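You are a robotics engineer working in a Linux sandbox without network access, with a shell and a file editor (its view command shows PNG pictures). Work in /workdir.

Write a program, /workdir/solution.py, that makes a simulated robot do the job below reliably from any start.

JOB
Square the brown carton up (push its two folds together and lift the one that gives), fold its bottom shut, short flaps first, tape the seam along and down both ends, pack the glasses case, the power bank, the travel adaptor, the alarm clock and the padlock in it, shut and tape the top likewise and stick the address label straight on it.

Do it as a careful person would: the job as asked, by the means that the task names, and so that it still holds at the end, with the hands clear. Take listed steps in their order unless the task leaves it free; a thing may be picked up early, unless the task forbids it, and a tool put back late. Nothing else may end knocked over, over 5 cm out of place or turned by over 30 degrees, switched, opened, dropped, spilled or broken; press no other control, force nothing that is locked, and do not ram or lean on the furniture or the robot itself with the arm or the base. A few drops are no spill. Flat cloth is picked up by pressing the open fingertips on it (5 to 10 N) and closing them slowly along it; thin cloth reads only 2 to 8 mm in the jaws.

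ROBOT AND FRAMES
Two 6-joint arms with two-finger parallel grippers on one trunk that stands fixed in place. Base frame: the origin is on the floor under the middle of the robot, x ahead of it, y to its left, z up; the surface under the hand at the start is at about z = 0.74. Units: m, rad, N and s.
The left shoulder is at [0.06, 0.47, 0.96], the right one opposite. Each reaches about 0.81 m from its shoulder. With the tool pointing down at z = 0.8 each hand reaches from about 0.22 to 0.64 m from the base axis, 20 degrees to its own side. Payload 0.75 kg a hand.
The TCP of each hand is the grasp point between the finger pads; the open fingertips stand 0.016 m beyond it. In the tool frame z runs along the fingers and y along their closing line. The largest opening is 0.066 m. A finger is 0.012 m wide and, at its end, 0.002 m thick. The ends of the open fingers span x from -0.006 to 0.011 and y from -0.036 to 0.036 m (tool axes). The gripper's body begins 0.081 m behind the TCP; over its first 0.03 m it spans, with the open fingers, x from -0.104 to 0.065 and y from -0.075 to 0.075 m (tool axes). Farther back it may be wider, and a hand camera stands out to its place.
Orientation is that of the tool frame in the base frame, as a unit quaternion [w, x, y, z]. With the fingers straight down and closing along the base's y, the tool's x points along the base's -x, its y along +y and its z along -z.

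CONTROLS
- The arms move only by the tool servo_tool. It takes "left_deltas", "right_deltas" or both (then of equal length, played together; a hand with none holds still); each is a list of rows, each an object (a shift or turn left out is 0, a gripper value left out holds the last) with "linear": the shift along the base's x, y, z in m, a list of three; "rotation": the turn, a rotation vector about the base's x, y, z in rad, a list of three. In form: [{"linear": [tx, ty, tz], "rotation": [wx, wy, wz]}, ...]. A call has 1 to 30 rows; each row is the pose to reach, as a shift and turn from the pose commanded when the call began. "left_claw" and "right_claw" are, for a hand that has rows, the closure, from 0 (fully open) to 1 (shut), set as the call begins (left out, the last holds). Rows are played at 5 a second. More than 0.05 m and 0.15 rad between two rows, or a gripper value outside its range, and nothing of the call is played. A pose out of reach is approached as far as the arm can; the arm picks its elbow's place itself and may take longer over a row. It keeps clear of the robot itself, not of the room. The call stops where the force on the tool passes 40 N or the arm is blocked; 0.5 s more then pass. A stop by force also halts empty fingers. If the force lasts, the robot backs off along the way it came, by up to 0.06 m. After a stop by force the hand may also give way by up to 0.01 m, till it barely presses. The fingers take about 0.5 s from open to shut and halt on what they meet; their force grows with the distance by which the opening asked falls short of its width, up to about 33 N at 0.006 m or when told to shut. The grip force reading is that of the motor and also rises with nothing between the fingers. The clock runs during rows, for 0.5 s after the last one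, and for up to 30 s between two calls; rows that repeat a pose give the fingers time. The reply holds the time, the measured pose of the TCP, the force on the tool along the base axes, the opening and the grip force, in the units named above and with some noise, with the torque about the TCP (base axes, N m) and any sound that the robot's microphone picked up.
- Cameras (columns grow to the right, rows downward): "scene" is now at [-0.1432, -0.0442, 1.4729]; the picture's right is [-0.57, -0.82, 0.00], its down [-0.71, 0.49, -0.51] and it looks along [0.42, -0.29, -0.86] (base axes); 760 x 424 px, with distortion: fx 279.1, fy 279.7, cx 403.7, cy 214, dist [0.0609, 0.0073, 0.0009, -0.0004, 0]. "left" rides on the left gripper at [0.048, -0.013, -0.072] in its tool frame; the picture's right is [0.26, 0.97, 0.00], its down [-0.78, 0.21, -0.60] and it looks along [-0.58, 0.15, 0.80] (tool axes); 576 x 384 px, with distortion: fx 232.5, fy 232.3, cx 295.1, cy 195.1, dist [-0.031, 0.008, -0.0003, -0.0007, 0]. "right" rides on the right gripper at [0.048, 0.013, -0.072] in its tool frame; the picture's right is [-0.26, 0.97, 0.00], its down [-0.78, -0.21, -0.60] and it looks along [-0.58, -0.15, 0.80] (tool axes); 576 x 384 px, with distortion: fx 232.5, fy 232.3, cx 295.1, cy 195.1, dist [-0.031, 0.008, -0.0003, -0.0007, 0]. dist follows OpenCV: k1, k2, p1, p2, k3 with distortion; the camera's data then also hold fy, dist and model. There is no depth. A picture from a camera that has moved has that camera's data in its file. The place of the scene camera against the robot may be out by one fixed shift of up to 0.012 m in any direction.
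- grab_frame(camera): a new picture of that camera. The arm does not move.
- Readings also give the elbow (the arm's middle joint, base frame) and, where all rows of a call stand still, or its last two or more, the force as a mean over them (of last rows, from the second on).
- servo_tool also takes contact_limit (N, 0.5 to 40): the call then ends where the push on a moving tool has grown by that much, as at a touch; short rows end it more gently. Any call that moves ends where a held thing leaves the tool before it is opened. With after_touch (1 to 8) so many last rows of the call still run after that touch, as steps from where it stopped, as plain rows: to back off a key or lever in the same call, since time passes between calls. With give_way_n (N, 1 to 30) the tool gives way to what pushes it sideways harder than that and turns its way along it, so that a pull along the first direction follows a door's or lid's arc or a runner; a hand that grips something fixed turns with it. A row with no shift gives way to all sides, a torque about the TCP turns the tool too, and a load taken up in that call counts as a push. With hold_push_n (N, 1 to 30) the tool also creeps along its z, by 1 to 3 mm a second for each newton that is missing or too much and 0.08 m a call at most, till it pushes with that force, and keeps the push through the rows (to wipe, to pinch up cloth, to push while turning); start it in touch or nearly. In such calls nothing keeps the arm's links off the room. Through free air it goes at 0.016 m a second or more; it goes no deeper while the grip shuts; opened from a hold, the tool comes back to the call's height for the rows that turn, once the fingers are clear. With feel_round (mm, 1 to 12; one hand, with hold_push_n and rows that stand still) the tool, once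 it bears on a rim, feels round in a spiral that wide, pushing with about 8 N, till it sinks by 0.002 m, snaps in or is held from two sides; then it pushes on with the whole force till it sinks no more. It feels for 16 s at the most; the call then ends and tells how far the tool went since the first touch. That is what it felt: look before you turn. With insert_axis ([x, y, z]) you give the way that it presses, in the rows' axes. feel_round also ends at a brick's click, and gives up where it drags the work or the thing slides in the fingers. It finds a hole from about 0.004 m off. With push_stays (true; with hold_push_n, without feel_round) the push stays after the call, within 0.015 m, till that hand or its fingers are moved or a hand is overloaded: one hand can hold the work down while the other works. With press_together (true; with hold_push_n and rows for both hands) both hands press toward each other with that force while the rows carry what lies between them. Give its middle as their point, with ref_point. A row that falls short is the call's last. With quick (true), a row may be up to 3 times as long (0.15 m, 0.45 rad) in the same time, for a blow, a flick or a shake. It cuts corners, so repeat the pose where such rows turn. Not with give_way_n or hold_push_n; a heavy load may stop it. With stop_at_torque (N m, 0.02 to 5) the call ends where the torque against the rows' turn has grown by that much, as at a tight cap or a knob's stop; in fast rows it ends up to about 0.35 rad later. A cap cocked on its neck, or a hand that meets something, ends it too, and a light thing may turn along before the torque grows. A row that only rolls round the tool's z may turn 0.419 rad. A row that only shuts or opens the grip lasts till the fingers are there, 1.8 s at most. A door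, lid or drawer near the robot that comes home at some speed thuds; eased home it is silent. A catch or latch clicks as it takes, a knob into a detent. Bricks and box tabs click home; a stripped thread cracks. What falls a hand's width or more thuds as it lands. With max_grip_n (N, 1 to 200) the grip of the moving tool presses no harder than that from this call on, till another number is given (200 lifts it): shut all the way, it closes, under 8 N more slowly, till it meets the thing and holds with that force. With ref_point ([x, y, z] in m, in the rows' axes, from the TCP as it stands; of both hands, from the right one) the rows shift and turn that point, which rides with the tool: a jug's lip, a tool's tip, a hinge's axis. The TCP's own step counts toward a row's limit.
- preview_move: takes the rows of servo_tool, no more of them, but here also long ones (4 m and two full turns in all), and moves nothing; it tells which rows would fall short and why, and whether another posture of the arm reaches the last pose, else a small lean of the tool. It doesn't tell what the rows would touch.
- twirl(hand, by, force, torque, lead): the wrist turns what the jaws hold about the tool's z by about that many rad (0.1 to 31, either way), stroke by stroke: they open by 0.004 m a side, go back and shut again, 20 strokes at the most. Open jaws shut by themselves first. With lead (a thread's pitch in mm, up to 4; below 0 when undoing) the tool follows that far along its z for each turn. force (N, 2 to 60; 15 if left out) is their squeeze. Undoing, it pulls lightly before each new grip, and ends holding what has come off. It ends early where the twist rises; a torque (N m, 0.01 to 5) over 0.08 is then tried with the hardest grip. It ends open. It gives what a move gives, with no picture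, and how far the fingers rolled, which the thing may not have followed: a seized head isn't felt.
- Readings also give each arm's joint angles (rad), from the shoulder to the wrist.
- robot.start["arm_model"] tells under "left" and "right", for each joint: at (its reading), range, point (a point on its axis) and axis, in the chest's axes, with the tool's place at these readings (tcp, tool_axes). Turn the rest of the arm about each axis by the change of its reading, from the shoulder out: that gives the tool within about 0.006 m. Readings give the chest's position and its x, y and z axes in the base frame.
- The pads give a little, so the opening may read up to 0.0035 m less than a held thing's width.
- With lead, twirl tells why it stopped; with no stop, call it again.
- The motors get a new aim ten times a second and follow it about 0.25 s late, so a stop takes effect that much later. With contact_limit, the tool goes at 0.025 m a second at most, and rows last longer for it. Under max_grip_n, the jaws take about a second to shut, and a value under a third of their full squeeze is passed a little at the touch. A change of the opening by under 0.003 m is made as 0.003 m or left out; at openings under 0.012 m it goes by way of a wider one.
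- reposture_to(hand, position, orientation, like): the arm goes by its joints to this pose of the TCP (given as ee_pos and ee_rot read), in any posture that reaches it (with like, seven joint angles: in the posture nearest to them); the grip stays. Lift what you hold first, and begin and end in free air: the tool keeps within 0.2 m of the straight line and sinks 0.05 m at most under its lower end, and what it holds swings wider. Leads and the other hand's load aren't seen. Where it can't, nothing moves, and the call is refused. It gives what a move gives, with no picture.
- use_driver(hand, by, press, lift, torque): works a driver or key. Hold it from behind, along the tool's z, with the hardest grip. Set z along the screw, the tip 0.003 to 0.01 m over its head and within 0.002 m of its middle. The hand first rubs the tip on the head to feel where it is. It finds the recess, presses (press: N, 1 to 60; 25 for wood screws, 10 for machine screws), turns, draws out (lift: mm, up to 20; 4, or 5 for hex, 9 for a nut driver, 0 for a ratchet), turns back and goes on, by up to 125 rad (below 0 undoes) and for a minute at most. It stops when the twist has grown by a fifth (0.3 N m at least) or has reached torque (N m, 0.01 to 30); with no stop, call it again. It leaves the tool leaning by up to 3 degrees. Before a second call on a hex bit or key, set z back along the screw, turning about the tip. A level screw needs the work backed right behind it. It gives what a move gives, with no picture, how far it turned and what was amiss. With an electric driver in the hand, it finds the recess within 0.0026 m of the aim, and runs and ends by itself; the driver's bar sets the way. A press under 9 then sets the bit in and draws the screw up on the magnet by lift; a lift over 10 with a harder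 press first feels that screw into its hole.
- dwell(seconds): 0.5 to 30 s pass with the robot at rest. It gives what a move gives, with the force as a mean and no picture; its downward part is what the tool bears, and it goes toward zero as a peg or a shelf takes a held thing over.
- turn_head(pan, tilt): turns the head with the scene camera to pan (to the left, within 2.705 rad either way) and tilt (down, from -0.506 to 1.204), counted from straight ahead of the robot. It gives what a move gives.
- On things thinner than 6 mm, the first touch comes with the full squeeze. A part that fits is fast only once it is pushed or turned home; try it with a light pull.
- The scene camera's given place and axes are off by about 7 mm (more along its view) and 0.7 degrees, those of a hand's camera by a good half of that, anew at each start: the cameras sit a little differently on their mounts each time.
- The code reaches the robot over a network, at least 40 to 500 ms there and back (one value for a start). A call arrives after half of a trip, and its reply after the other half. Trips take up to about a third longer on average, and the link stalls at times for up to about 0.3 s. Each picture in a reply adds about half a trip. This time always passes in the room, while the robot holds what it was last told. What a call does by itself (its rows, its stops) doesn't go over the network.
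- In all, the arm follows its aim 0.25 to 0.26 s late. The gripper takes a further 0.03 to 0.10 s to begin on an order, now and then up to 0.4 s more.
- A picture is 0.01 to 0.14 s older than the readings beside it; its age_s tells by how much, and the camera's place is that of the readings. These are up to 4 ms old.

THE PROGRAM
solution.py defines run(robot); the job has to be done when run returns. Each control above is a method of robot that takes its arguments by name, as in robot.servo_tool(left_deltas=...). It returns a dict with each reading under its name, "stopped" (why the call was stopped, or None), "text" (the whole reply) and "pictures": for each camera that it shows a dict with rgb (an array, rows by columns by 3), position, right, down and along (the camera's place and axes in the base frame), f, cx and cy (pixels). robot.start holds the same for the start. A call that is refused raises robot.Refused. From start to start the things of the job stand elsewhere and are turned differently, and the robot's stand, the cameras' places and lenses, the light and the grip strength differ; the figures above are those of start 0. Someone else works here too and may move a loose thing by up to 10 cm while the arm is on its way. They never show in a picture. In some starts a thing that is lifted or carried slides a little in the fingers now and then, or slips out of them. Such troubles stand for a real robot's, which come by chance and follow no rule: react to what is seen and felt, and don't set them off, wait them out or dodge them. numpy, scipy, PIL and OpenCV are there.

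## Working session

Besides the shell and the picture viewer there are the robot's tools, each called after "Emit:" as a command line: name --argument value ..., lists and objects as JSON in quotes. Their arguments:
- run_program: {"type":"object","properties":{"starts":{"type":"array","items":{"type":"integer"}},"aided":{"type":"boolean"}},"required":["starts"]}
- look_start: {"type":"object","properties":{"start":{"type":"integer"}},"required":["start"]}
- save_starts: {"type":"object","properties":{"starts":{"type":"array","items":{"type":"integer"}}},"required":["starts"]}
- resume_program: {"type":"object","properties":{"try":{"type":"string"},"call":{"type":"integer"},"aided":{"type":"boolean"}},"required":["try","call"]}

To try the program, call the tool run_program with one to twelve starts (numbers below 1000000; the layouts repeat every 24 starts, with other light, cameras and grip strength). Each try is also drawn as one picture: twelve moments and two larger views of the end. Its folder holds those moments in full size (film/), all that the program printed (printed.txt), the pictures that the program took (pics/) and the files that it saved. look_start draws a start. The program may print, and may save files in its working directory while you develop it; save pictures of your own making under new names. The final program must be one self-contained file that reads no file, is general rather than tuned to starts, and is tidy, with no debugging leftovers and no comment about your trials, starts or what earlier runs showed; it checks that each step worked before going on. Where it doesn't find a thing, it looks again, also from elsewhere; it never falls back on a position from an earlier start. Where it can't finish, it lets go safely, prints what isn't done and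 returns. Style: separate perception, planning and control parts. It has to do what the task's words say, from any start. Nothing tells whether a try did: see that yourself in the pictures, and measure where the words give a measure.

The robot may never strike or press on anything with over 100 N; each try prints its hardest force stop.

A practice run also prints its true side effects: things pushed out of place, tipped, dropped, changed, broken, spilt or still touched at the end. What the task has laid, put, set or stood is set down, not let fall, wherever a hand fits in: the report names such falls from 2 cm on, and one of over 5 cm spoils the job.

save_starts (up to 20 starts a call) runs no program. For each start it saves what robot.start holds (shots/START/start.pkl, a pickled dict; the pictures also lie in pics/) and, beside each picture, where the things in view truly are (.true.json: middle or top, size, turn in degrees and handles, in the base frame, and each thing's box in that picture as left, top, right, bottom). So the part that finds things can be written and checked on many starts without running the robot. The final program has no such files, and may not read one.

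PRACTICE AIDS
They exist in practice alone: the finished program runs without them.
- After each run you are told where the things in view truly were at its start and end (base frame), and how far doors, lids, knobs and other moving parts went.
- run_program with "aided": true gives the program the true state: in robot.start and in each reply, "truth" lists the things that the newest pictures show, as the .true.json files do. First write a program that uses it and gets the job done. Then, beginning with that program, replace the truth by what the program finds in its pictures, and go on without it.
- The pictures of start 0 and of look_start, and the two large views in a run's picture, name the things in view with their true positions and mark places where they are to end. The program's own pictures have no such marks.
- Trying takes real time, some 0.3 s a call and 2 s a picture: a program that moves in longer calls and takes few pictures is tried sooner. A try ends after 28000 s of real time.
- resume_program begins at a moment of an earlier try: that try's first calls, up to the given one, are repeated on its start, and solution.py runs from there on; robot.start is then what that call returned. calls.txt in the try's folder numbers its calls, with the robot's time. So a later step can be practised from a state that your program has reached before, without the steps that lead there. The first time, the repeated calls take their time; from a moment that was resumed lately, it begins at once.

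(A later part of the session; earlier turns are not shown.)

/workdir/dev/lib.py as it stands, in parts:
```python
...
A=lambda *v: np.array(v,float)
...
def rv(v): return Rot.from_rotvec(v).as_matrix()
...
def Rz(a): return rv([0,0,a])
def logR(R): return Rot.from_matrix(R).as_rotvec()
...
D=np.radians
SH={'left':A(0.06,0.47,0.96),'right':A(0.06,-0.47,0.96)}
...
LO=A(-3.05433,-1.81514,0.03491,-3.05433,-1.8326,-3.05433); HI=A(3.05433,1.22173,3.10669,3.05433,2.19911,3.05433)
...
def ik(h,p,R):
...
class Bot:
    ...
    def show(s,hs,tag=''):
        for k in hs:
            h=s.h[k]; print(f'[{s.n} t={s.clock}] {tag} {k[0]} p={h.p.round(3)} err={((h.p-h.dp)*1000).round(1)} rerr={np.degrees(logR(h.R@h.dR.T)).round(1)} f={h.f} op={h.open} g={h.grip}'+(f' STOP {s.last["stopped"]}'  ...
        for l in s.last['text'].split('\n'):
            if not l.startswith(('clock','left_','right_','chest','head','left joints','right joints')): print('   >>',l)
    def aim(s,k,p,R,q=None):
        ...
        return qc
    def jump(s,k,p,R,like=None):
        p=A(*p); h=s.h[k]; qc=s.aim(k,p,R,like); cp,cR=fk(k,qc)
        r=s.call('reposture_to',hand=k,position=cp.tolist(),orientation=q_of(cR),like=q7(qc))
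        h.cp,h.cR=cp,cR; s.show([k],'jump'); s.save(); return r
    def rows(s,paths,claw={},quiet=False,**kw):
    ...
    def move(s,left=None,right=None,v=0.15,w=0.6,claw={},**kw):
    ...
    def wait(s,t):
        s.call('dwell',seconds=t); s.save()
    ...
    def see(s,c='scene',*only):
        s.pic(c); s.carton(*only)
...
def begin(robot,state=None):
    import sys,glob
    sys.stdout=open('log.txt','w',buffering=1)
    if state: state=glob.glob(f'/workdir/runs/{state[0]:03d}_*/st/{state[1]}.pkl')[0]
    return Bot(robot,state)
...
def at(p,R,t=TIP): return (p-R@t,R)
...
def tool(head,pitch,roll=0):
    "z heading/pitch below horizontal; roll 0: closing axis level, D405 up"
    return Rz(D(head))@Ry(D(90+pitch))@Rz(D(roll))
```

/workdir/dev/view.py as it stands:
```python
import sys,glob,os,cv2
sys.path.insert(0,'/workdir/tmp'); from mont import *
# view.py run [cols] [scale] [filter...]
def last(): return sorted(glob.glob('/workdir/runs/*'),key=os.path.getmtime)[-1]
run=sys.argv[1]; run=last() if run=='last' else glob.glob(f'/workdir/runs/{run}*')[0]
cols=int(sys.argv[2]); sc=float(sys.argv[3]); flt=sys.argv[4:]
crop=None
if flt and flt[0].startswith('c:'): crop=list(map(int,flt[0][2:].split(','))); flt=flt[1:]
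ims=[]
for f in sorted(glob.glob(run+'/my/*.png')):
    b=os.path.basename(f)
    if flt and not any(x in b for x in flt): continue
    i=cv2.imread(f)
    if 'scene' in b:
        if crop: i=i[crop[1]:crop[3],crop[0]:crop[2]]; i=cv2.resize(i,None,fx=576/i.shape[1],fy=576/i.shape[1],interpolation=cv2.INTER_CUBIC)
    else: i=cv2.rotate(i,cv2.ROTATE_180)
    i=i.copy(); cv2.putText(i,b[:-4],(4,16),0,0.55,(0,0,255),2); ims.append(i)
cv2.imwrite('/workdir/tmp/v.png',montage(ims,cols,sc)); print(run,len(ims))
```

```bash
cd /workdir; dev/log 60 ' T |STOP'; python3 dev/view.py last 6 0.45 c:250,80,650,380
```

```text
/workdir/runs/030_start14/
 T frontB=0.9 left=36.9 right=36.9 | carton [0.497, -0.126, 0.742] yaw -90.0 tilt 0
 T frontB=0.9 left=37.1 right=37.1 | carton [0.497, -0.126, 0.742] yaw -90.0 tilt 0
 T back=126.7 frontB=0.9 left=53.3 right=53.3 | carton [0.498, -0.125, 0.742] yaw -90.0 tilt 0
 T back=109.4 left=70.6 right=70.6 | carton [0.499, -0.126, 0.742] yaw -90.0 tilt 0
 T back=86.5 left=93.5 right=93.5 | carton [0.497, -0.14, 0.742] yaw -91.0 tilt 1
 T back=90.3 left=89.7 right=89.7 | carton [0.498, -0.131, 0.745] yaw -91.0 tilt 1
 T back=90.1 left=89.9 right=89.9 | carton [0.498, -0.131, 0.744] yaw -91.0 tilt 1
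 T back=93.4 left=86.6 right=86.6 | carton [0.495, -0.129, 0.772] yaw -91.0 tilt 4
 T back=95.5 left=84.5 right=84.5 | carton [0.445, -0.129, 0.826] yaw -89.0 tilt 26
 T back=95.7 left=84.3 right=84.3 | carton [0.405, -0.13, 0.874] yaw -87.0 tilt 51
 T back=129.3 frontB=0.8 left=50.7 right=50.7 | carton [0.397, -0.118, 0.886] yaw -57.0 tilt 90
 T back=129.3 left=50.7 right=50.7 | carton [0.397, -0.118, 0.886] yaw -57.0 tilt 90
 T back=129.3 left=50.7 right=50.7 | carton [0.397, -0.118, 0.886] yaw -57.0 tilt 90
 T back=129.3 left=50.7 right=50.7 | carton [0.397, -0.118, 0.886] yaw -57.0 tilt 90
 T back=129.3 left=50.7 right=50.7 | carton [0.397, -0.118, 0.886] yaw -57.0 tilt 90
 T back=129.3 left=50.7 right=50.7 | carton [0.397, -0.118, 0.886] yaw -57.0 tilt 90
/workdir/runs/030_start14 16
```

View /workdir/tmp/v.png

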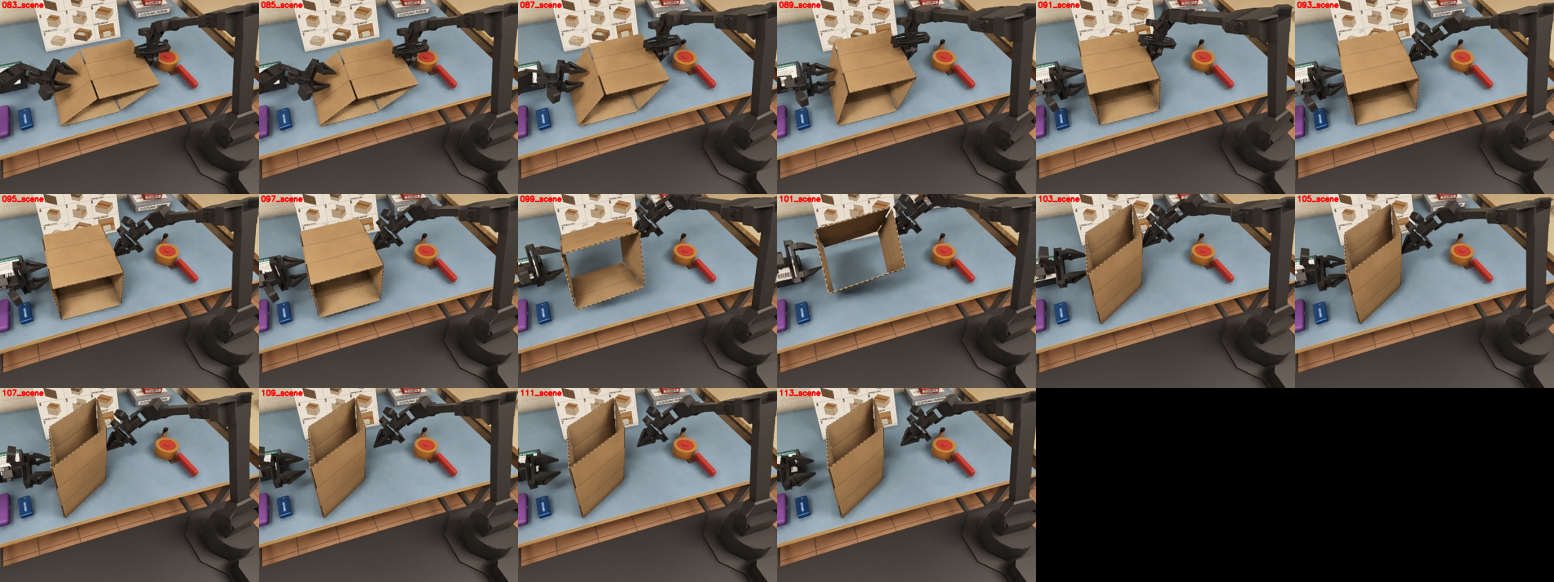

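```bash
cd /workdir; dev/log 100 | sed -n 18,38p; python3 dev/view.py last 3 0.9 c:330,80,570,300 095 099 101
```

```text
[90 t=132.0] l p=[0.496 0.016 0.879] err=[2.8 0.8 6.6] rerr=[-0.8 -0.3 0.2] f=[12.4 -3.3 -7.1] op=0.066 g=0.0
[90 t=132.0] r p=[0.503 -0.264 0.894] err=[2.2 -5.6 -0.2] rerr=[-0.4 -0.1 -0.4] f=[-9.7 -8.1 0.4] op=0.0 g=15.6
 T back=86.5 left=93.5 right=93.5 | carton [0.497, -0.14, 0.742] yaw -91.0 tilt 1
[92 t=134.3] l p=[0.497 0.017 0.879] err=[3.3 2.5 6.3] rerr=[-0.7 -0.6 0.2] f=[7.7 -0.3 -5.2] op=0.066 g=0.0
[92 t=134.3] r p=[0.502 -0.267 0.894] err=[1.6 -3. 0.4] rerr=[-0.3 -0.2 0.2] f=[0.5 -3.5 2.9] op=0.0 g=15.3
 T back=90.3 left=89.7 right=89.7 | carton [0.498, -0.131, 0.745] yaw -91.0 tilt 1
[94 t=136.4] l p=[0.496 0.018 0.879] err=[3.1 2.7 6.1] rerr=[-0.7 -0.7 0.3] f=[4.2 5.6 -4.3] op=0.066 g=0.1
[94 t=136.4] r p=[0.501 -0.267 0.893] err=[0.6 -2.7 -1.] rerr=[0.2 0.2 -0.2] f=[3.1 -8.8 1.3] op=0.0 g=15.9
 T back=90.1 left=89.9 right=89.9 | carton [0.498, -0.131, 0.744] yaw -91.0 tilt 1
[96 t=138.6] l p=[0.495 0.018 0.901] err=[1.3 2.8 -3.4] rerr=[0.1 0.1 0.1] f=[13.4 -0.3 -12.2] op=0.066 g=0.0
[96 t=138.6] r p=[0.502 -0.266 0.925] err=[0.9 -1.9 -0.3] rerr=[0.5 0.5 -0.2] f=[1.8 -5.9 -6.] op=0.0 g=15.6
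 T back=93.4 left=86.6 right=86.6 | carton [0.495, -0.129, 0.772] yaw -91.0 tilt 4
[98 t=140.9] l p=[0.498 0.016 0.94] err=[-1.5 0.5 -7.3] rerr=[0.3 -0. -0.3] f=[-0.9 9.9 -8.8] op=0.066 g=0.1
[98 t=140.9] r p=[0.513 -0.267 0.967] err=[1.5 -2.9 1.3] rerr=[0.3 0. -0.1] f=[3.6 -8.4 -6.1] op=0.0 g=15.6
 T back=95.5 left=84.5 right=84.5 | carton [0.445, -0.129, 0.826] yaw -89.0 tilt 26
[100 t=143.0] l p=[0.502 0.015 0.955] err=[-1.7 0.2 -5.2] rerr=[0.2 -0.3 -0.3] f=[0.2 8.4 -8.9] op=0.066 g=0.0
[100 t=143.0] r p=[0.521 -0.268 0.977] err=[2.3 -3.3 2.9] rerr=[0.3 -0.3 -0.4] f=[-9.2 -9.6 -1.4] op=0.0 g=15.4
 T back=95.7 left=84.3 right=84.3 | carton [0.405, -0.13, 0.874] yaw -87.0 tilt 51
[102 t=145.2] l p=[0.486 -0.002 0.935] err=[-17.6 -16.8 3.] rerr=[-0.1 -0.3 -2.5] f=[-10.2 8. 4.4] op=0.066 g=0.1
[102 t=145.2] r p=[0.513 -0.248 0.946] err=[-6.6 16.2 3.9] rerr=[0.8 -0.3 1.6] f=[0.7 -1.1 4.6] op=0.0 g=15.7
 T back=129.3 frontB=0.8 left=50.7 right=50.7 | carton [0.397, -0.118, 0.886] yaw -57.0 tilt 90
/workdir/runs/030_start14 3
```

View /workdir/tmp/v.png

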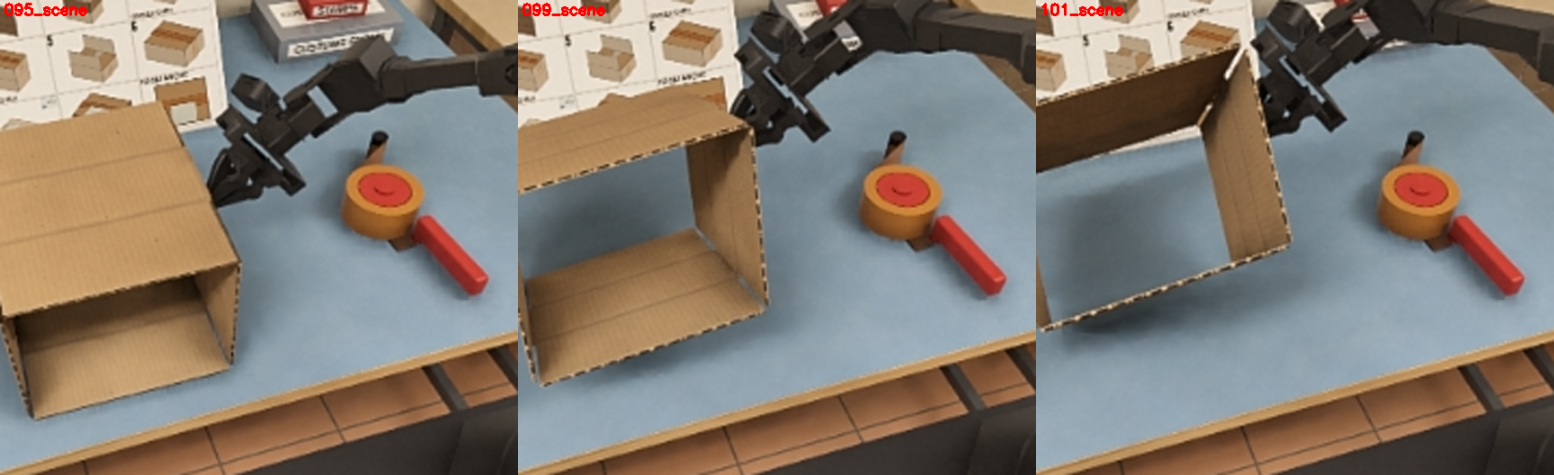

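```bash
cd /workdir
cp solution.py dev/exp_stand2.py
cat > solution.py <<'E'
import sys; sys.path.insert(0,'/workdir/dev')
from lib import *
def run(robot):
    b=begin(robot,(28,64)); HL,HR=b.h['left'],b.h['right']
    U=A(0,1,0); eR=A(-0.0015,0,0.016)
    def R_(a,y): return at(A(0.497,y,0.7435+0.188*np.sin(D(a))-0.0035*np.cos(D(a))),tool(90,np.interp(a,(120,150),(100,70))),eR)
    HL.F=A(0,-3,0); HR.F=A(0,3,-5)
    b.move(left=(HL.dp,None),right=R_(133,-0.2),v=0.03); b.see()
    HL.F=A(0,0,0); HR.F=A(0,0,-6)
    b.move(left=(HL.dp+A(-0.01,0.04,0.01),None),right=R_(140,-0.2),v=0.03); b.see()
    b.move(left=(HL.dp+A(-0.05,0.15,0.15),None),v=0.15); b.see()
    for a in (155,168,176): b.move(right=R_(a,-0.2),v=0.04); b.see()
    b.wait(5); HR.F=A(0,0,-2)
    for a,y in ((160,-0.2),(140,-0.2),(120,-0.21),(100,-0.24)): b.move(right=R_(a,y),v=0.04); b.see()
    HR.F=A(0,0,0); b.move(right=(HR.dp+A(0,-0.05,0.0),None),v=0.04); b.see();  b.move(right=(HR.dp+A(0,-0.1,0.0),None),v=0.04); b.see()
E
dev/dry
```

```text
dry ok
```

Emit:
resume_program --try "028_start14" --call 64 --aided true

```text
start 14: the program ran to its end; ended at 131 s after 25 calls; force stops 1, the hardest at 40 N; side effects: none; picture: runs/031_start14/film.png
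truly, at the start (base frame, m): brown carton middle [0.497, -0.145, 0.742], turned -90.0 degrees; glasses case middle [0.437, 0.213, 0.757], turned -2.0 degrees; brown carton inside top [0.455, -0.145, 0.841], turned -90.0 degrees; power bank middle [0.427, 0.128, 0.751], turned 3.0 degrees; travel adaptor middle [0.559, 0.03, 0.759], turned -88.0 degrees; alarm clock middle [0.487, 0.043, 0.752], turned -95.0 degrees; padlock middle [0.41, 0.307, 0.749], turned -45.0 degrees; address label middle [0.63, 0.168, 0.815], turned -90.0 degrees; brown carton left bottom flap middle [0.403, -0.117, 0.749], turned to 0.0 degrees (shut 90.0, open 0.0); brown carton front bottom flap middle [0.399, -0.145, 0.742], turned to 0.0 degrees (shut 90.0, open 0.0); label feeder middle [0.648, 0.168, 0.777], turned -90.0 degrees; brown carton left wall middle [0.497, -0.117, 0.749], turned to 2.0 degrees (shut 90.0, open 0.0); brown carton back bottom flap middle [0.399, -0.34, 0.752], turned to 0.0 degrees (shut 90.0, open 0.0); brown carton right bottom flap middle [0.403, -0.368, 0.745], turned to -0.0 degrees (shut 90.0, open 0.0)
truly, at the end (base frame, m): brown carton middle [0.498, -0.117, 0.742], turned -88.0 degrees; glasses case middle [0.437, 0.213, 0.757], turned -2.0 degrees; power bank middle [0.427, 0.129, 0.751], turned 3.0 degrees; alarm clock middle [0.5, 0.343, 0.752], turned -95.0 degrees; padlock middle [0.41, 0.307, 0.749], turned -45.0 degrees; address label middle [0.63, 0.168, 0.815], turned -90.0 degrees; brown carton right wall middle [0.501, -0.234, 0.841], turned to 95.7 degrees (shut 90.0, open 0.0); brown carton left bottom flap middle [0.4, 0.016, 0.841], turned to -0.0 degrees (shut 90.0, open 0.0); brown carton left wall middle [0.493, 0.019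, 0.841], turned to 95.7 degrees (shut 90.0, open 0.0); brown carton right bottom flap middle [0.408, -0.237, 0.841], turned to 0.0 degrees (shut 90.0, open 0.0); brown carton right top flap middle [0.595, -0.231, 0.841], turned to 0.2 degrees (shut 90.0, open 0.0); brown carton left top flap middle [0.587, 0.022, 0.841], turned to -0.0 degrees (shut 90.0, open 0.0); red tape gun middle [0.511, -0.57, 0.769], turned 5.0 degrees; label feeder middle [0.648, 0.168, 0.777], turned -90.0 degrees; brown carton back wall middle [0.497, -0.098, 0.939], turned to 84.3 degrees (shut 90.0, open 0.0); brown carton back bottom flap middle [0.399, -0.101, 0.939], turned to 0.0 degrees (shut 90.0, open 0.0)
truly, parts that move: brown carton left bottom flap turns from 90 (shut) to 0 (open) degrees: 0 at the start, 0 to 0 on the way, -0 at the end; brown carton front bottom flap turns from 90 (shut) to 0 (open) degrees: 0 at the start, 0 to 0.3 on the way, 0.3 at the end; brown carton left wall turns from 90 (shut) to 0 (open) degrees: 2 at the start, 2 to 135 on the way, 95.7 at the end; brown carton back bottom flap turns from 90 (shut) to 0 (open) degrees: 0 at the start, 0 to 0 on the way, 0 at the end; brown carton right bottom flap turns from 90 (shut) to 0 (open) degrees: -0 at the start, -0 to -0 on the way, 0 at the end; brown carton right wall turns from 90 (shut) to 0 (open) degrees: 45.9 at the start, 45.9 to 135 on the way, 95.7 at the end; brown carton back wall turns from 90 (shut) to 0 (open) degrees: 134.1 at the start, 45 to 134.1 on the way, 84.3 at the end; brown carton right top flap turns from 90 (shut) to 0 (open) degrees: 0.2 at the start, 0.2 to 0.2 on the way, 0.2 at the end
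```

```bash
cd /workdir; dev/log 60 ' T |STOP| r p'; python3 dev/view.py last 6 0.45 c:250,80,650,380
```

```text
/workdir/runs/031_start14/
[65 t=95.2] r p=[0.501 -0.21 0.9] err=[4.1 -7.7 1.1] rerr=[-0.6 -0.5 0.5] f=[12.8 2. 4.1] op=0.066 g=0.1
 T back=45 left=135 right=135 | carton [0.501, -0.193, 0.756] yaw -90.0 tilt 7
[67 t=98.2] r p=[0.497 -0.209 0.877] err=[0.1 -4.5 -5.6] rerr=[-0.9 0.4 0.1] f=[12.5 5.7 -1.6] op=0.066 g=0.1
 T back=59.1 left=120.9 right=120.9 | carton [0.492, -0.139, 0.75] yaw -89.0 tilt 4
 T back=65.1 frontT=0.3 left=114.9 right=114.9 | carton [0.489, -0.132, 0.742] yaw -88.0 tilt 0
[71 t=103.6] r p=[0.495 -0.208 0.838] err=[-2. -1.4 -3.] rerr=[-0.5 0.4 -0.1] f=[1.8 1.1 4.6] op=0.066 g=0.1
 T back=53.6 frontT=0.3 left=126.4 right=126.4 | carton [0.489, -0.132, 0.742] yaw -88.0 tilt 0
[73 t=106.1] r p=[0.498 -0.207 0.817] err=[1.5 0.2 16.2] rerr=[0.9 0.1 -0.6] f=[-11.5 -7.4 27.4] op=0.066 g=0.3
 T back=45 left=135 right=135 | carton [0.491, -0.13, 0.742] yaw -88.0 tilt 0
[75 t=108.2] r p=[0.506 -0.206 0.809] err=[8.8 0.9 34.4] rerr=[1.7 -1.4 -1.6] f=[6.3 2.4 -3.6] op=0.066 g=0.1 STOP stopped in row 4 (right hand): the force on the tool passed its limit at 40 N (the readings are from after the stop); the commanded pose is now the measured one
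 T back=45.4 left=134.6 right=134.6 | carton [0.498, -0.119, 0.742] yaw -88.0 tilt 0
[78 t=115.9] r p=[0.501 -0.205 0.84] err=[3.8 2.1 14.] rerr=[0.8 -1.3 0.1] f=[2.9 1. -6.3] op=0.066 g=0.1
 T back=59.4 frontT=0.3 left=120.6 right=120.6 | carton [0.498, -0.118, 0.742] yaw -88.0 tilt 0
[80 t=118.8] r p=[0.501 -0.202 0.895] err=[3.8 2.2 12.6] rerr=[0.5 -1.1 0.4] f=[0.8 0.5 -5.5] op=0.066 g=0.0
 T back=71.1 frontT=0.3 left=108.9 right=108.9 | carton [0.498, -0.117, 0.742] yaw -88.0 tilt 0
[82 t=121.3] r p=[0.501 -0.205 0.939] err=[4.4 4. 14.6] rerr=[1. -0.9 0.7] f=[-12.3 -9.7 -2.8] op=0.066 g=0.1
 T back=77.2 left=102.8 right=102.8 | carton [0.498, -0.117, 0.742] yaw -88.0 tilt 0
[84 t=123.6] r p=[0.501 -0.237 0.958] err=[3.6 2.1 12.2] rerr=[0.4 -0.6 1.] f=[15.3 10.3 1.4] op=0.066 g=0.1
 T back=82 left=98 right=98 | carton [0.498, -0.117, 0.742] yaw -88.0 tilt 0
[86 t=126.3] r p=[0.501 -0.285 0.959] err=[4.2 3.3 13.9] rerr=[0.8 -1. 0.6] f=[14.9 8.3 0.9] op=0.066 g=0.1
 T back=84.3 left=95.7 right=95.7 | carton [0.498, -0.117, 0.742] yaw -88.0 tilt 0
[88 t=130.2] r p=[0.502 -0.386 0.96] err=[5.1 2.6 14.8] rerr=[0.8 -1.2 1.2] f=[14.4 5.3 0.5] op=0.066 g=0.0
 T back=84.3 left=95.7 right=95.7 | carton [0.498, -0.117, 0.742] yaw -88.0 tilt 0
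/workdir/runs/031_start14 12
```

```bash
cd /workdir
cat > solution.py <<'E'
import sys; sys.path.insert(0,'/workdir/dev')
from lib import *
def run(robot):
    b=begin(robot,(31,89)); HL,HR=b.h['left'],b.h['right']
    b.wait(10); b.see()
    c=A(0.498,-0.117,0.7435); Y=Rz(D(2)); U=Y[:,1]; W=Y[:,0]; a=b.truth['brown carton left wall']['now']
    def wall(sg,a,s,out=0): a=D(a); return c+U*sg*0.1215+s*(-np.cos(a)*U+np.sin(a)*Z)+sg*(0.0035+out)*(np.sin(a)*U+np.cos(a)*Z)
    s=0.12; RL=Y@tool(-90,0,90); RR=tool(80,35,0)
    b.rows({'left':[(HL.dp,HL.dR)]*3,'right':[(HR.dp,HR.dR)]*3},{'left':0,'right':1})
    b.jump('left',*at(wall(1,a,s,0.05),RL)); b.jump('right',*at(wall(-1,a,s,0.05),RR))
    b.move(left=at(wall(1,a,s,0.005),RL),right=at(wall(-1,a,s,0.005),RR),v=0.05); b.see()
    HL.F=-U*10+Z*0.6; HR.F=U*10+Z*0.6; b.rows({'left':[at(wall(1,90,s),RL)]*5,'right':[at(wall(-1,90,s,0.002),RR)]*5}); b.see()
    m=c+Z*0.095; pl=wall(1,90,s)-m; pr=wall(-1,90,s,0.002)-m
    def both(t,z):
        Q=rv(U*D(t)); f=t/90; Yw=Rz(D(18*f)); p=A(m[0]-0.04*f,m[1]-0.05*f,z); HL.F=-Yw@U*10+Z*0.6; HR.F=Yw@U*10+Z*0.6
        return at(p+Yw@Q@pl,Yw@Q@RL),at(p+Yw@Q@pr,RR)
    for a,z in ((0,0.87),(25,0.915),(50,0.935),(75,0.92),(90,0.90),(90,0.884)):
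        l,r=both(a,z); b.move(left=l,right=r,v=0.05); b.see()
    U=Rz(D(18))@U; HL.F=HR.F=A(0,0,0)
    for i in range(2): b.move(left=(HL.dp+U*0.02,None),right=(HR.dp-U*0.02,None),v=0.03); b.see()
E
dev/dry
```

```text
step too big call 97 left
step too big call 97 right
joint jump call 102 left [0.64 0.7  1.61 2.21 1.   2.97] [ 0.69  0.64  1.63 -0.89 -1.   -0.04]
dry ok
```

Emit:
resume_program --try "031_start14" --call 89 --aided true

```text
start 14: the program ran to its end; ended at 169 s after 25 calls; force stops 1, the hardest at 40 N; side effects: none; picture: runs/032_start14/film.png
truly, at the start (base frame, m): brown carton middle [0.497, -0.145, 0.742], turned -90.0 degrees; glasses case middle [0.437, 0.213, 0.757], turned -2.0 degrees; brown carton inside top [0.455, -0.145, 0.841], turned -90.0 degrees; power bank middle [0.427, 0.128, 0.751], turned 3.0 degrees; travel adaptor middle [0.559, 0.03, 0.759], turned -88.0 degrees; alarm clock middle [0.487, 0.043, 0.752], turned -95.0 degrees; padlock middle [0.41, 0.307, 0.749], turned -45.0 degrees; address label middle [0.63, 0.168, 0.815], turned -90.0 degrees; brown carton left bottom flap middle [0.403, -0.117, 0.749], turned to 0.0 degrees (shut 90.0, open 0.0); brown carton front bottom flap middle [0.399, -0.145, 0.742], turned to 0.0 degrees (shut 90.0, open 0.0); label feeder middle [0.648, 0.168, 0.777], turned -90.0 degrees; brown carton left wall middle [0.497, -0.117, 0.749], turned to 2.0 degrees (shut 90.0, open 0.0); brown carton back bottom flap middle [0.399, -0.34, 0.752], turned to 0.0 degrees (shut 90.0, open 0.0); brown carton right bottom flap middle [0.403, -0.368, 0.745], turned to -0.0 degrees (shut 90.0, open 0.0)
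truly, at the end (base frame, m): brown carton middle [0.488, -0.159, 0.742], turned -80.0 degrees; glasses case middle [0.437, 0.213, 0.757], turned -2.0 degrees; brown carton inside top [0.447, -0.167, 0.841], turned -80.0 degrees; power bank middle [0.427, 0.129, 0.751], turned 3.0 degrees; travel adaptor middle [0.592, 0.328, 0.759], turned -90.0 degrees; alarm clock middle [0.5, 0.343, 0.752], turned -95.0 degrees; padlock middle [0.41, 0.307, 0.749], turned -45.0 degrees; address label middle [0.63, 0.168, 0.815], turned -90.0 degrees; brown carton back wall middle [0.506, -0.26, 0.912], turned to 121.5 degrees (shut 90.0, open 0.0); brown carton back top flap middle [0.602, -0.242, 0.912], turned to 0.2 degrees (shut 90.0, open 0.0); brown carton right wall middle [0.52, -0.334, 0.826], turned to 58.5 degrees (shut 90.0, open 0.0); brown carton back bottom flap middle [0.41, -0.277, 0.912], turned to 0.1 degrees (shut 90.0, open 0.0); brown carton right top flap middle [0.612, -0.317, 0.826], turned to 0.2 degrees (shut 90.0, open 0.0); brown carton right bottom flap middle [0.428, -0.351, 0.826], turned to -0.0 degrees (shut 90.0, open 0.0); brown carton left wall middle [0.475, -0.085, 0.828], turned to 58.5 degrees (shut 90.0, open 0.0); brown carton left bottom flap middle [0.382, -0.102, 0.828], turned to 0.0 degrees (shut 90.0, open 0.0)
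truly, parts that move: brown carton left bottom flap turns from 90 (shut) to 0 (open) degrees: 0 at the start, 0 to 0 on the way, 0 at the end; brown carton front bottom flap turns from 90 (shut) to 0 (open) degrees: 0 at the start, 0 to 0.3 on the way, 0.1 at the end; brown carton left wall turns from 90 (shut) to 0 (open) degrees: 2 at the start, 2 to 135 on the way, 58.5 at the end; brown carton back bottom flap turns from 90 (shut) to 0 (open) degrees: 0 at the start, 0 to 0.1 on the way, 0.1 at the end; brown carton right bottom flap turns from 90 (shut) to 0 (open) degrees: -0 at the start, -0 to -0 on the way, -0 at the end; brown carton right wall turns from 90 (shut) to 0 (open) degrees: 121.3 at the start, 58.5 to 135 on the way, 58.5 at the end; brown carton back wall turns from 90 (shut) to 0 (open) degrees: 58.7 at the start, 45 to 121.5 on the way, 121.5 at the end; brown carton right top flap turns from 90 (shut) to 0 (open) degrees: 0.2 at the start, 0.2 to 0.2 on the way, 0.2 at the end
```

```bash
cd /workdir; dev/log 60 ' T |STOP'; dev/log 3; python3 dev/view.py last 6 0.45 c:250,80,650,380
```

```text
/workdir/runs/032_start14/
 T back=84.3 left=95.7 right=95.7 | carton [0.498, -0.117, 0.742] yaw -88.0 tilt 0
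 T back=85.3 left=94.7 right=94.7 | carton [0.498, -0.117, 0.742] yaw -88.0 tilt 0
 T back=89.7 left=90.3 right=90.3 | carton [0.502, -0.118, 0.742] yaw -89.0 tilt 0
 T back=81.8 left=98.2 right=98.2 | carton [0.501, -0.12, 0.758] yaw -88.0 tilt 8
 T back=64.4 left=115.6 right=115.6 | carton [0.502, -0.152, 0.78] yaw -87.0 tilt 18
 T back=90.8 left=89.2 right=89.2 | carton [0.488, -0.159, 0.742] yaw -80.0 tilt 0
 T back=90.8 left=89.2 right=89.2 | carton [0.488, -0.159, 0.742] yaw -80.0 tilt 0
 T back=107 left=73 right=73 | carton [0.488, -0.159, 0.742] yaw -80.0 tilt 0
 T back=120.3 left=59.8 right=59.7 | carton [0.488, -0.159, 0.742] yaw -80.0 tilt 0
 T back=121.1 left=58.9 right=58.9 | carton [0.488, -0.159, 0.742] yaw -80.0 tilt 0
 T back=121.5 left=58.5 right=58.5 | carton [0.488, -0.159, 0.742] yaw -80.0 tilt 0
/workdir/runs/032_start14/
[113 t=168.8] r p=[0.534 -0.317 0.93] err=[-2.7 9.4 34.] rerr=[-0. -0.6 0.2] f=[-10.3 0.4 2.] op=0.0 g=15.7
 >> stops so far: 1, the hardest at 40 N
 T back=121.5 left=58.5 right=58.5 | carton [0.488, -0.159, 0.742] yaw -80.0 tilt 0
/workdir/runs/032_start14 11
```

View /workdir/tmp/v.png

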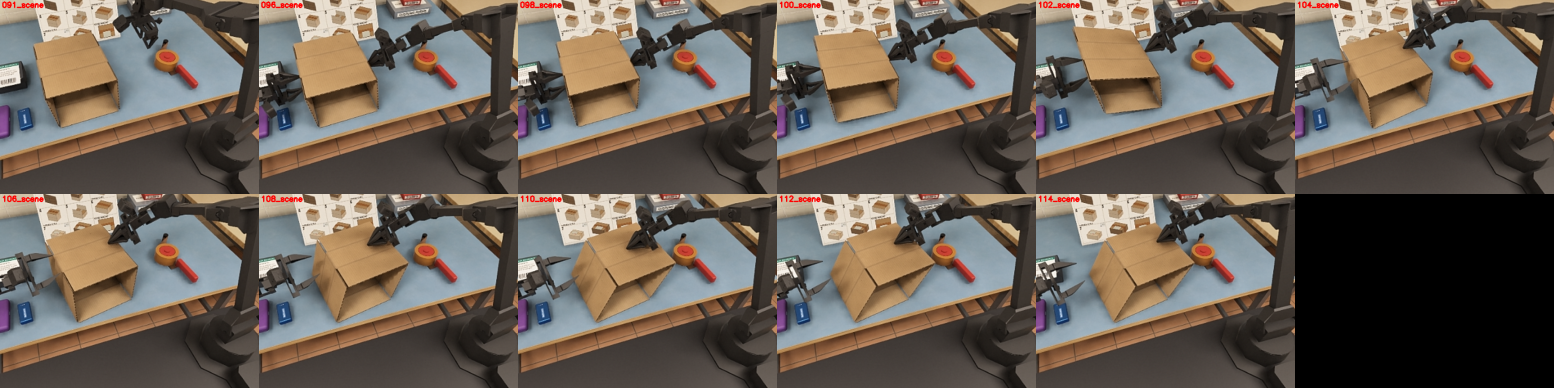

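```bash
cd /workdir; dev/log 60 | head -24
```

```text
/workdir/runs/032_start14/
 T back=84.3 left=95.7 right=95.7 | carton [0.498, -0.117, 0.742] yaw -88.0 tilt 0
[92 t=143.8] l p=[0.419 0.206 0.917] err=[2.2 0.2 2.9] rerr=[0. -0.2 -0.1] f=[0.1 -0.4 0.7] op=0.066 g=0.0
[92 t=143.8] r p=[0.501 -0.387 0.962] err=[4.4 1.6 16.3] rerr=[0.6 -1.3 1.2] f=[3.4 0.6 -1.9] op=0.0 g=16.0
 >> stops so far: 1, the hardest at 40 N
[93 t=146.3] jump l p=[0.486 0.085 0.859] err=[-1.3 -0.3 1.9] rerr=[-0.1 -0.3 0.1] f=[-9.6 3.4 6.1] op=0.066 g=0.0
 >> stops so far: 1, the hardest at 40 N
[94 t=148.9] jump r p=[0.501 -0.29 0.882] err=[-0.6 0.8 1.5] rerr=[0.1 -0.1 0.3] f=[1. -0.3 3.9] op=0.0 g=15.7
 >> stops so far: 1, the hardest at 40 N
[95 t=150.7] l p=[0.488 0.041 0.864] err=[-0.3 0.8 2.] rerr=[-0.4 -0.2 0.2] f=[-10.6 7. 5.3] op=0.066 g=0.0
[95 t=150.7] r p=[0.5 -0.247 0.876] err=[-0.2 -1.1 0.] rerr=[0.2 -0.2 -0.] f=[-7.9 -2.2 2.7] op=0.0 g=15.9
 >> stops so far: 1, the hardest at 40 N
 T back=85.3 left=94.7 right=94.7 | carton [0.498, -0.117, 0.742] yaw -88.0 tilt 0
[97 t=153.0] l p=[0.494 0.029 0.865] err=[4.5 4.7 1.1] rerr=[-0.1 0. 0.9] f=[-8.6 15.4 5.] op=0.066 g=0.0
[97 t=153.0] r p=[0.501 -0.258 0.876] err=[0.3 -3.1 0.5] rerr=[0.2 0.2 0.2] f=[-4.2 -9.4 -0.2] op=0.0 g=15.2
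 >> stops so far: 1, the hardest at 40 N
 T back=89.7 left=90.3 right=90.3 | carton [0.502, -0.118, 0.742] yaw -89.0 tilt 0
[99 t=155.2] l p=[0.492 0.026 0.898] err=[2.4 2.3 2.7] rerr=[-0.5 0. 0.2] f=[12.6 1.6 -10.4] op=0.066 g=0.0
[99 t=155.2] r p=[0.501 -0.257 0.909] err=[0.3 -2.1 1.3] rerr=[0.4 0.3 -0.2] f=[1. -6.8 -7.] op=0.0 g=15.7
 >> stops so far: 1, the hardest at 40 N
 T back=81.8 left=98.2 right=98.2 | carton [0.501, -0.12, 0.758] yaw -88.0 tilt 8
[101 t=157.5] l p=[0.474 0.006 0.944] err=[-3.2 -4.4 4.6] rerr=[-0.6 -0.6 -0.7] f=[11.7 -2. -6.9] op=0.066 g=0.1
[101 t=157.5] r p=[0.505 -0.255 0.95] err=[-6.1 11.1 0.4] rerr=[0.3 0.2 1.6] f=[1.8 -2.8 -6.3] op=0.0 g=15.8
 >> stops so far: 1, the hardest at 40 N
```

```bash
cd /workdir; sed -i "s/            if not l.startswith(('clock'/            if not l.startswith(('stops so far','clock'/" dev/lib.py; cp solution.py dev/exp_stand3.py
cat > solution.py <<'E'
import sys; sys.path.insert(0,'/workdir/dev')
from lib import *
def run(robot):
    b=begin(robot,(32,98)); HL,HR=b.h['left'],b.h['right']
    b.see('right'); b.see('left')
    U=Rz(D(2))[:,1]
    for F in (10,10,18,18):
        HL.F=-U*F+Z*0.6; HR.F=U*F+Z*0.6; b.rows({k:[(b.h[k].dp,b.h[k].dR)]*4 for k in SH},quiet=True)
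        b.move(left=(HL.dp+Z*0.008,None),right=(HR.dp+Z*0.008,None),v=0.02); b.see()
    b.see('right')
E
```

```text
(no output)
```

Emit:
resume_program --try "032_start14" --call 98 --aided true

```text
start 14: the program ran to its end; ended at 169 s after 15 calls; force stops 0; side effects: post carton right is still touched; post carton left is still touched; picture: runs/033_start14/film.png
truly, at the start (base frame, m): brown carton middle [0.497, -0.145, 0.742], turned -90.0 degrees; glasses case middle [0.437, 0.213, 0.757], turned -2.0 degrees; brown carton inside top [0.455, -0.145, 0.841], turned -90.0 degrees; power bank middle [0.427, 0.128, 0.751], turned 3.0 degrees; travel adaptor middle [0.559, 0.03, 0.759], turned -88.0 degrees; alarm clock middle [0.487, 0.043, 0.752], turned -95.0 degrees; padlock middle [0.41, 0.307, 0.749], turned -45.0 degrees; address label middle [0.63, 0.168, 0.815], turned -90.0 degrees; brown carton left bottom flap middle [0.403, -0.117, 0.749], turned to 0.0 degrees (shut 90.0, open 0.0); brown carton front bottom flap middle [0.399, -0.145, 0.742], turned to 0.0 degrees (shut 90.0, open 0.0); label feeder middle [0.648, 0.168, 0.777], turned -90.0 degrees; brown carton left wall middle [0.497, -0.117, 0.749], turned to 2.0 degrees (shut 90.0, open 0.0); brown carton back bottom flap middle [0.399, -0.34, 0.752], turned to 0.0 degrees (shut 90.0, open 0.0); brown carton right bottom flap middle [0.403, -0.368, 0.745], turned to -0.0 degrees (shut 90.0, open 0.0)
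truly, at the end (base frame, m): brown carton middle [0.501, -0.121, 0.76], turned -88.0 degrees; glasses case middle [0.437, 0.213, 0.757], turned -2.0 degrees; power bank middle [0.427, 0.129, 0.751], turned 3.0 degrees; travel adaptor middle [0.592, 0.328, 0.759], turned -90.0 degrees; alarm clock middle [0.5, 0.343, 0.752], turned -95.0 degrees; padlock middle [0.41, 0.307, 0.749], turned -45.0 degrees; address label middle [0.63, 0.168, 0.815], turned -90.0 degrees; brown carton left wall middle [0.498, 0.007, 0.878], turned to 99.9 degrees (shut 90.0, open 0.0); brown carton right wall middle [0.505, -0.244, 0.841], turned to 99.9 degrees (shut 90.0, open 0.0); brown carton left bottom flap middle [0.404, 0.004, 0.878], turned to -0.0 degrees (shut 90.0, open 0.0); brown carton left top flap middle [0.591, 0.009, 0.878], turned to -0.0 degrees (shut 90.0, open 0.0); brown carton right bottom flap middle [0.411, -0.247, 0.841], turned to 0.0 degrees (shut 90.0, open 0.0); brown carton right top flap middle [0.598, -0.241, 0.841], turned to 0.2 degrees (shut 90.0, open 0.0); brown carton back wall middle [0.501, -0.117, 0.959], turned to 80.1 degrees (shut 90.0, open 0.0); brown carton back bottom flap middle [0.404, -0.12, 0.959], turned to 0.0 degrees (shut 90.0, open 0.0); brown carton back top flap middle [0.599, -0.114, 0.959], turned to 0.0 degrees (shut 90.0, open 0.0)
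truly, parts that move: brown carton left bottom flap turns from 90 (shut) to 0 (open) degrees: 0 at the start, 0 to 0 on the way, -0 at the end; brown carton front bottom flap turns from 90 (shut) to 0 (open) degrees: 0 at the start, 0 to 0.3 on the way, 0.3 at the end; brown carton left wall turns from 90 (shut) to 0 (open) degrees: 2 at the start, 2 to 99.9 on the way, 99.9 at the end; brown carton back bottom flap turns from 90 (shut) to 0 (open) degrees: 0 at the start, 0 to 0 on the way, 0 at the end; brown carton right bottom flap turns from 90 (shut) to 0 (open) degrees: -0 at the start, -0 to -0 on the way, 0 at the end; brown carton right wall turns from 90 (shut) to 0 (open) degrees: 95.7 at the start, 90.3 to 99.9 on the way, 99.9 at the end; brown carton right top flap turns from 90 (shut) to 0 (open) degrees: 0.2 at the start, 0.2 to 0.2 on the way, 0.2 at the end; brown carton left top flap turns from 90 (shut) to 0 (open) degrees: -0 at the start, -0 to -0 on the way, -0 at the end
```

```bash
cd /workdir; dev/log 60; python3 dev/view.py last 3 0.8 c:330,120,570,300 right left 112
```

```text
/workdir/runs/033_start14/
 T back=89.7 left=90.3 right=90.3 | carton [0.502, -0.118, 0.742] yaw -89.0 tilt 0
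 T back=89.7 left=90.3 right=90.3 | carton [0.502, -0.118, 0.742] yaw -89.0 tilt 0
[102 t=157.5] l p=[0.494 0.028 0.871] err=[4.7 4.7 -0.9] rerr=[-0.3 0.1 0.7] f=[13.6 2.6 -11.5] op=0.066 g=0.1
[102 t=157.5] r p=[0.501 -0.258 0.884] err=[0.6 -3.1 0.7] rerr=[0.3 0.2 -0.] f=[2.8 -8.1 -7.] op=0.0 g=16.0
 T back=88.2 left=91.8 right=91.8 | carton [0.502, -0.119, 0.745] yaw -89.0 tilt 1
[105 t=161.1] l p=[0.493 0.028 0.879] err=[3.8 4. -0.5] rerr=[-0.5 0. 0.5] f=[12.5 1.5 -10.2] op=0.066 g=0.1
[105 t=161.1] r p=[0.502 -0.258 0.893] err=[1.6 -2.9 1.4] rerr=[0.3 0.2 -0.2] f=[2.4 -9.1 -7.6] op=0.0 g=15.5
 T back=86.1 left=93.9 right=93.9 | carton [0.502, -0.119, 0.749] yaw -89.0 tilt 3
[108 t=164.6] l p=[0.493 0.027 0.891] err=[4. 2.9 3.8] rerr=[-0.8 0.1 0.3] f=[12.4 7.2 -9.7] op=0.066 g=0.2
[108 t=164.6] r p=[0.5 -0.257 0.9] err=[-0.2 -2.4 0.6] rerr=[0.5 0.3 0.3] f=[1.2 -14.5 -7.8] op=0.0 g=16.0
 T back=82.8 left=97.2 right=97.2 | carton [0.502, -0.12, 0.755] yaw -89.0 tilt 6
[111 t=168.1] l p=[0.493 0.026 0.901] err=[3.3 2.2 5.8] rerr=[-1. -0.1 0.3] f=[13.2 6.4 -8.2] op=0.066 g=0.1
[111 t=168.1] r p=[0.501 -0.256 0.909] err=[0.7 -1.5 1.5] rerr=[0.7 0.4 0.2] f=[0.7 -13. -7.4] op=0.0 g=16.2
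 T back=80.2 left=99.8 right=99.8 | carton [0.501, -0.121, 0.76] yaw -88.0 tilt 9
 T back=80.2 left=99.9 right=99.8 | carton [0.501, -0.121, 0.76] yaw -88.0 tilt 9
/workdir/runs/033_start14 4
```

View /workdir/tmp/v.png

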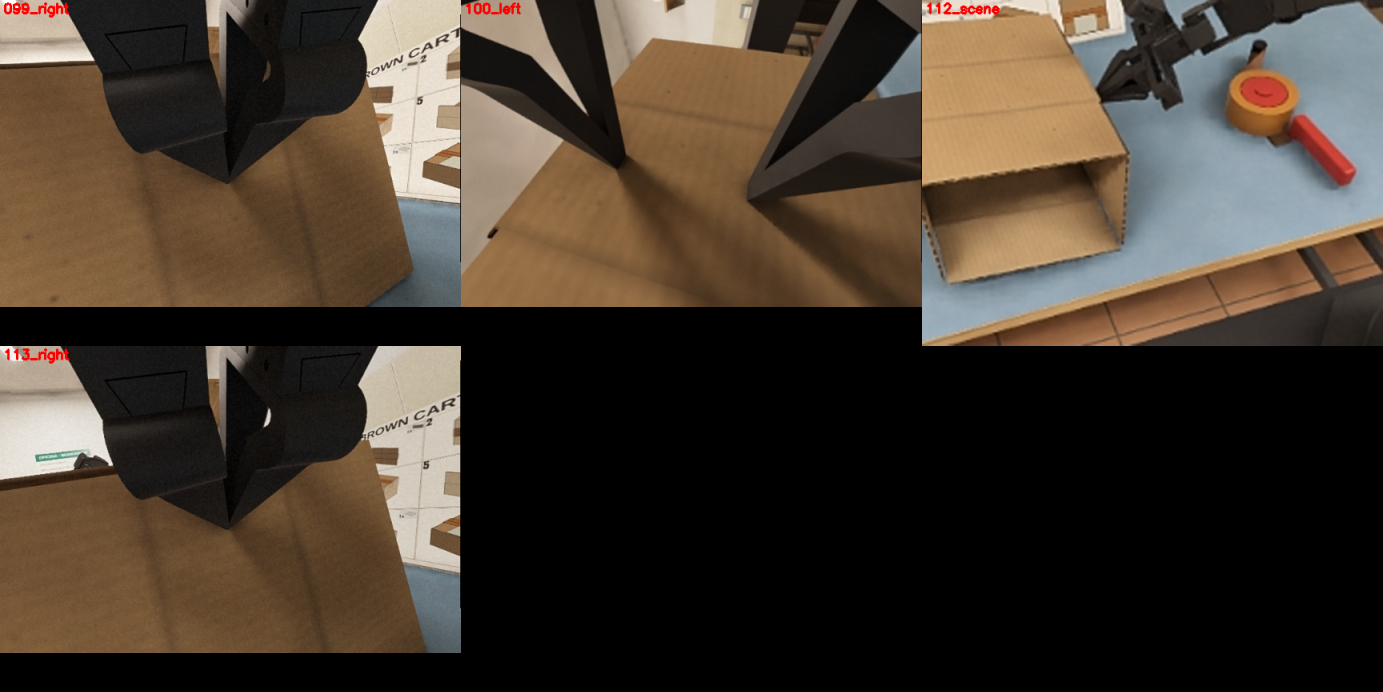

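```bash
cd /workdir
python3 - <<'E'
s=open('/workdir/dev/lib.py').read()
s=s.replace("    def jump(s,k,p,R,like=None):\n        p=A(*p); h=s.h[k];","""    def jump(s,k,p,R,like=None,then=[]):
        p=A(*p); h=s.h[k]
        if then: like=branch(k,[(p,R)]+then,h.dq)
        """.rstrip(' ')+"       ")
s=s.replace("OFF14=","""def branch(k,poses,q0):
    best=[]
    for q in ik(k,*poses[0]):
        qq=q; m=9
        for (p0,R0),(p1,R1) in zip(poses,poses[1:]):
            for f in np.linspace(0,1,9)[1:]:
                S=ik(k,p0+f*(p1-p0),rv(f*logR(R1@R0.T))@R0)
                q2=min(S,key=lambda x:np.abs(x-qq).sum()) if S else qq+9
                m=min(m,(q2-LO).min(),(HI-q2).min(),1.2-np.abs(q2-qq).max()); qq=q2
        best.append((min(m,0.15)-0.001*np.abs(q-q0).sum(),q))
    if not best: raise ValueError(f'no ik {k} {poses[0]}')
    m,q=max(best,key=lambda x:x[0])
    if m<0: import sys; sys.stderr.write(f'no clean branch {k} {m}\\n')
    return q
OFF14=""",1)
open('/workdir/dev/lib.py','w').write(s)
E
grep -n "def jump" -A6 dev/lib.py
cat > solution.py <<'E'
import sys; sys.path.insert(0,'/workdir/dev')
from lib import *
def run(robot):
    b=begin(robot,(31,89)); HL,HR=b.h['left'],b.h['right']
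    c=A(0.498,-0.117,0.7435); Y=Rz(D(2)); U=Y[:,1]; W=Y[:,0]; a=95.7
    def wall(sg,a,s,out=0): a=D(a); return c+U*sg*0.1215+s*(-np.cos(a)*U+np.sin(a)*Z)+sg*(0.0035+out)*(np.sin(a)*U+np.cos(a)*Z)
    s=0.12; RL=Y@tool(-90,0,90); RR=Y@tool(90,0,0)
    m=c+Z*0.095; pl=wall(1,90,s)-m; pr=wall(-1,90,s)-m
    def both(t,z):
        Q=rv(U*D(t)); f=t/90; Yw=Rz(D(18*f)); p=A(m[0]-0.04*f,m[1]-0.05*f,z)
        return at(p+Yw@Q@pl,Yw@Q@RL),at(p+Yw@Q@pr,Yw@Q@RR),Yw@U
    T=((0,0.86),(25,0.905),(50,0.925),(75,0.912),(90,0.895),(90,0.883)); P=[both(*t) for t in T]
    b.rows({'left':[(HL.dp,HL.dR)]*3,'right':[(HR.dp,HR.dR)]*3},{'left':0,'right':0})
    b.jump('left',*at(wall(1,a,s,0.05),RL),then=[p[0] for p in P]); b.jump('right',*at(wall(-1,a,s,0.05),RR),then=[p[1] for p in P])
    b.move(left=at(wall(1,a,s,0.005),RL),right=at(wall(-1,a,s,0.005),RR),v=0.05); b.see()
    HL.F=-U*10+Z*0.6; HR.F=U*10+Z*0.6; b.rows({'left':[at(wall(1,90,s),RL)]*5,'right':[at(wall(-1,90,s),RR)]*5}); b.see()
    for l,r,U2 in P:
        HL.F=-U2*10+Z*0.6; HR.F=U2*10+Z*0.6; b.move(left=l,right=r,v=0.05); b.see()
    HL.F=HR.F=A(0,0,0)
    for i in range(2): b.move(left=(HL.dp+U2*0.02,None),right=(HR.dp-U2*0.02,None),v=0.03); b.see()
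E
dev/dry
```

```text
124:    def jump(s,k,p,R,like=None,then=[]):
125-        p=A(*p); h=s.h[k]
126-        if then: like=branch(k,[(p,R)]+then,h.dq)
127-        qc=s.aim(k,p,R,like); cp,cR=fk(k,qc)
128-        r=s.call('reposture_to',hand=k,position=cp.tolist(),orientation=q_of(cR),like=q7(qc))
129-        h.cp,h.cR=cp,cR; s.show([k],'jump'); s.save(); return r
130-    def rows(s,paths,claw={},quiet=False,**kw):dry ok
```

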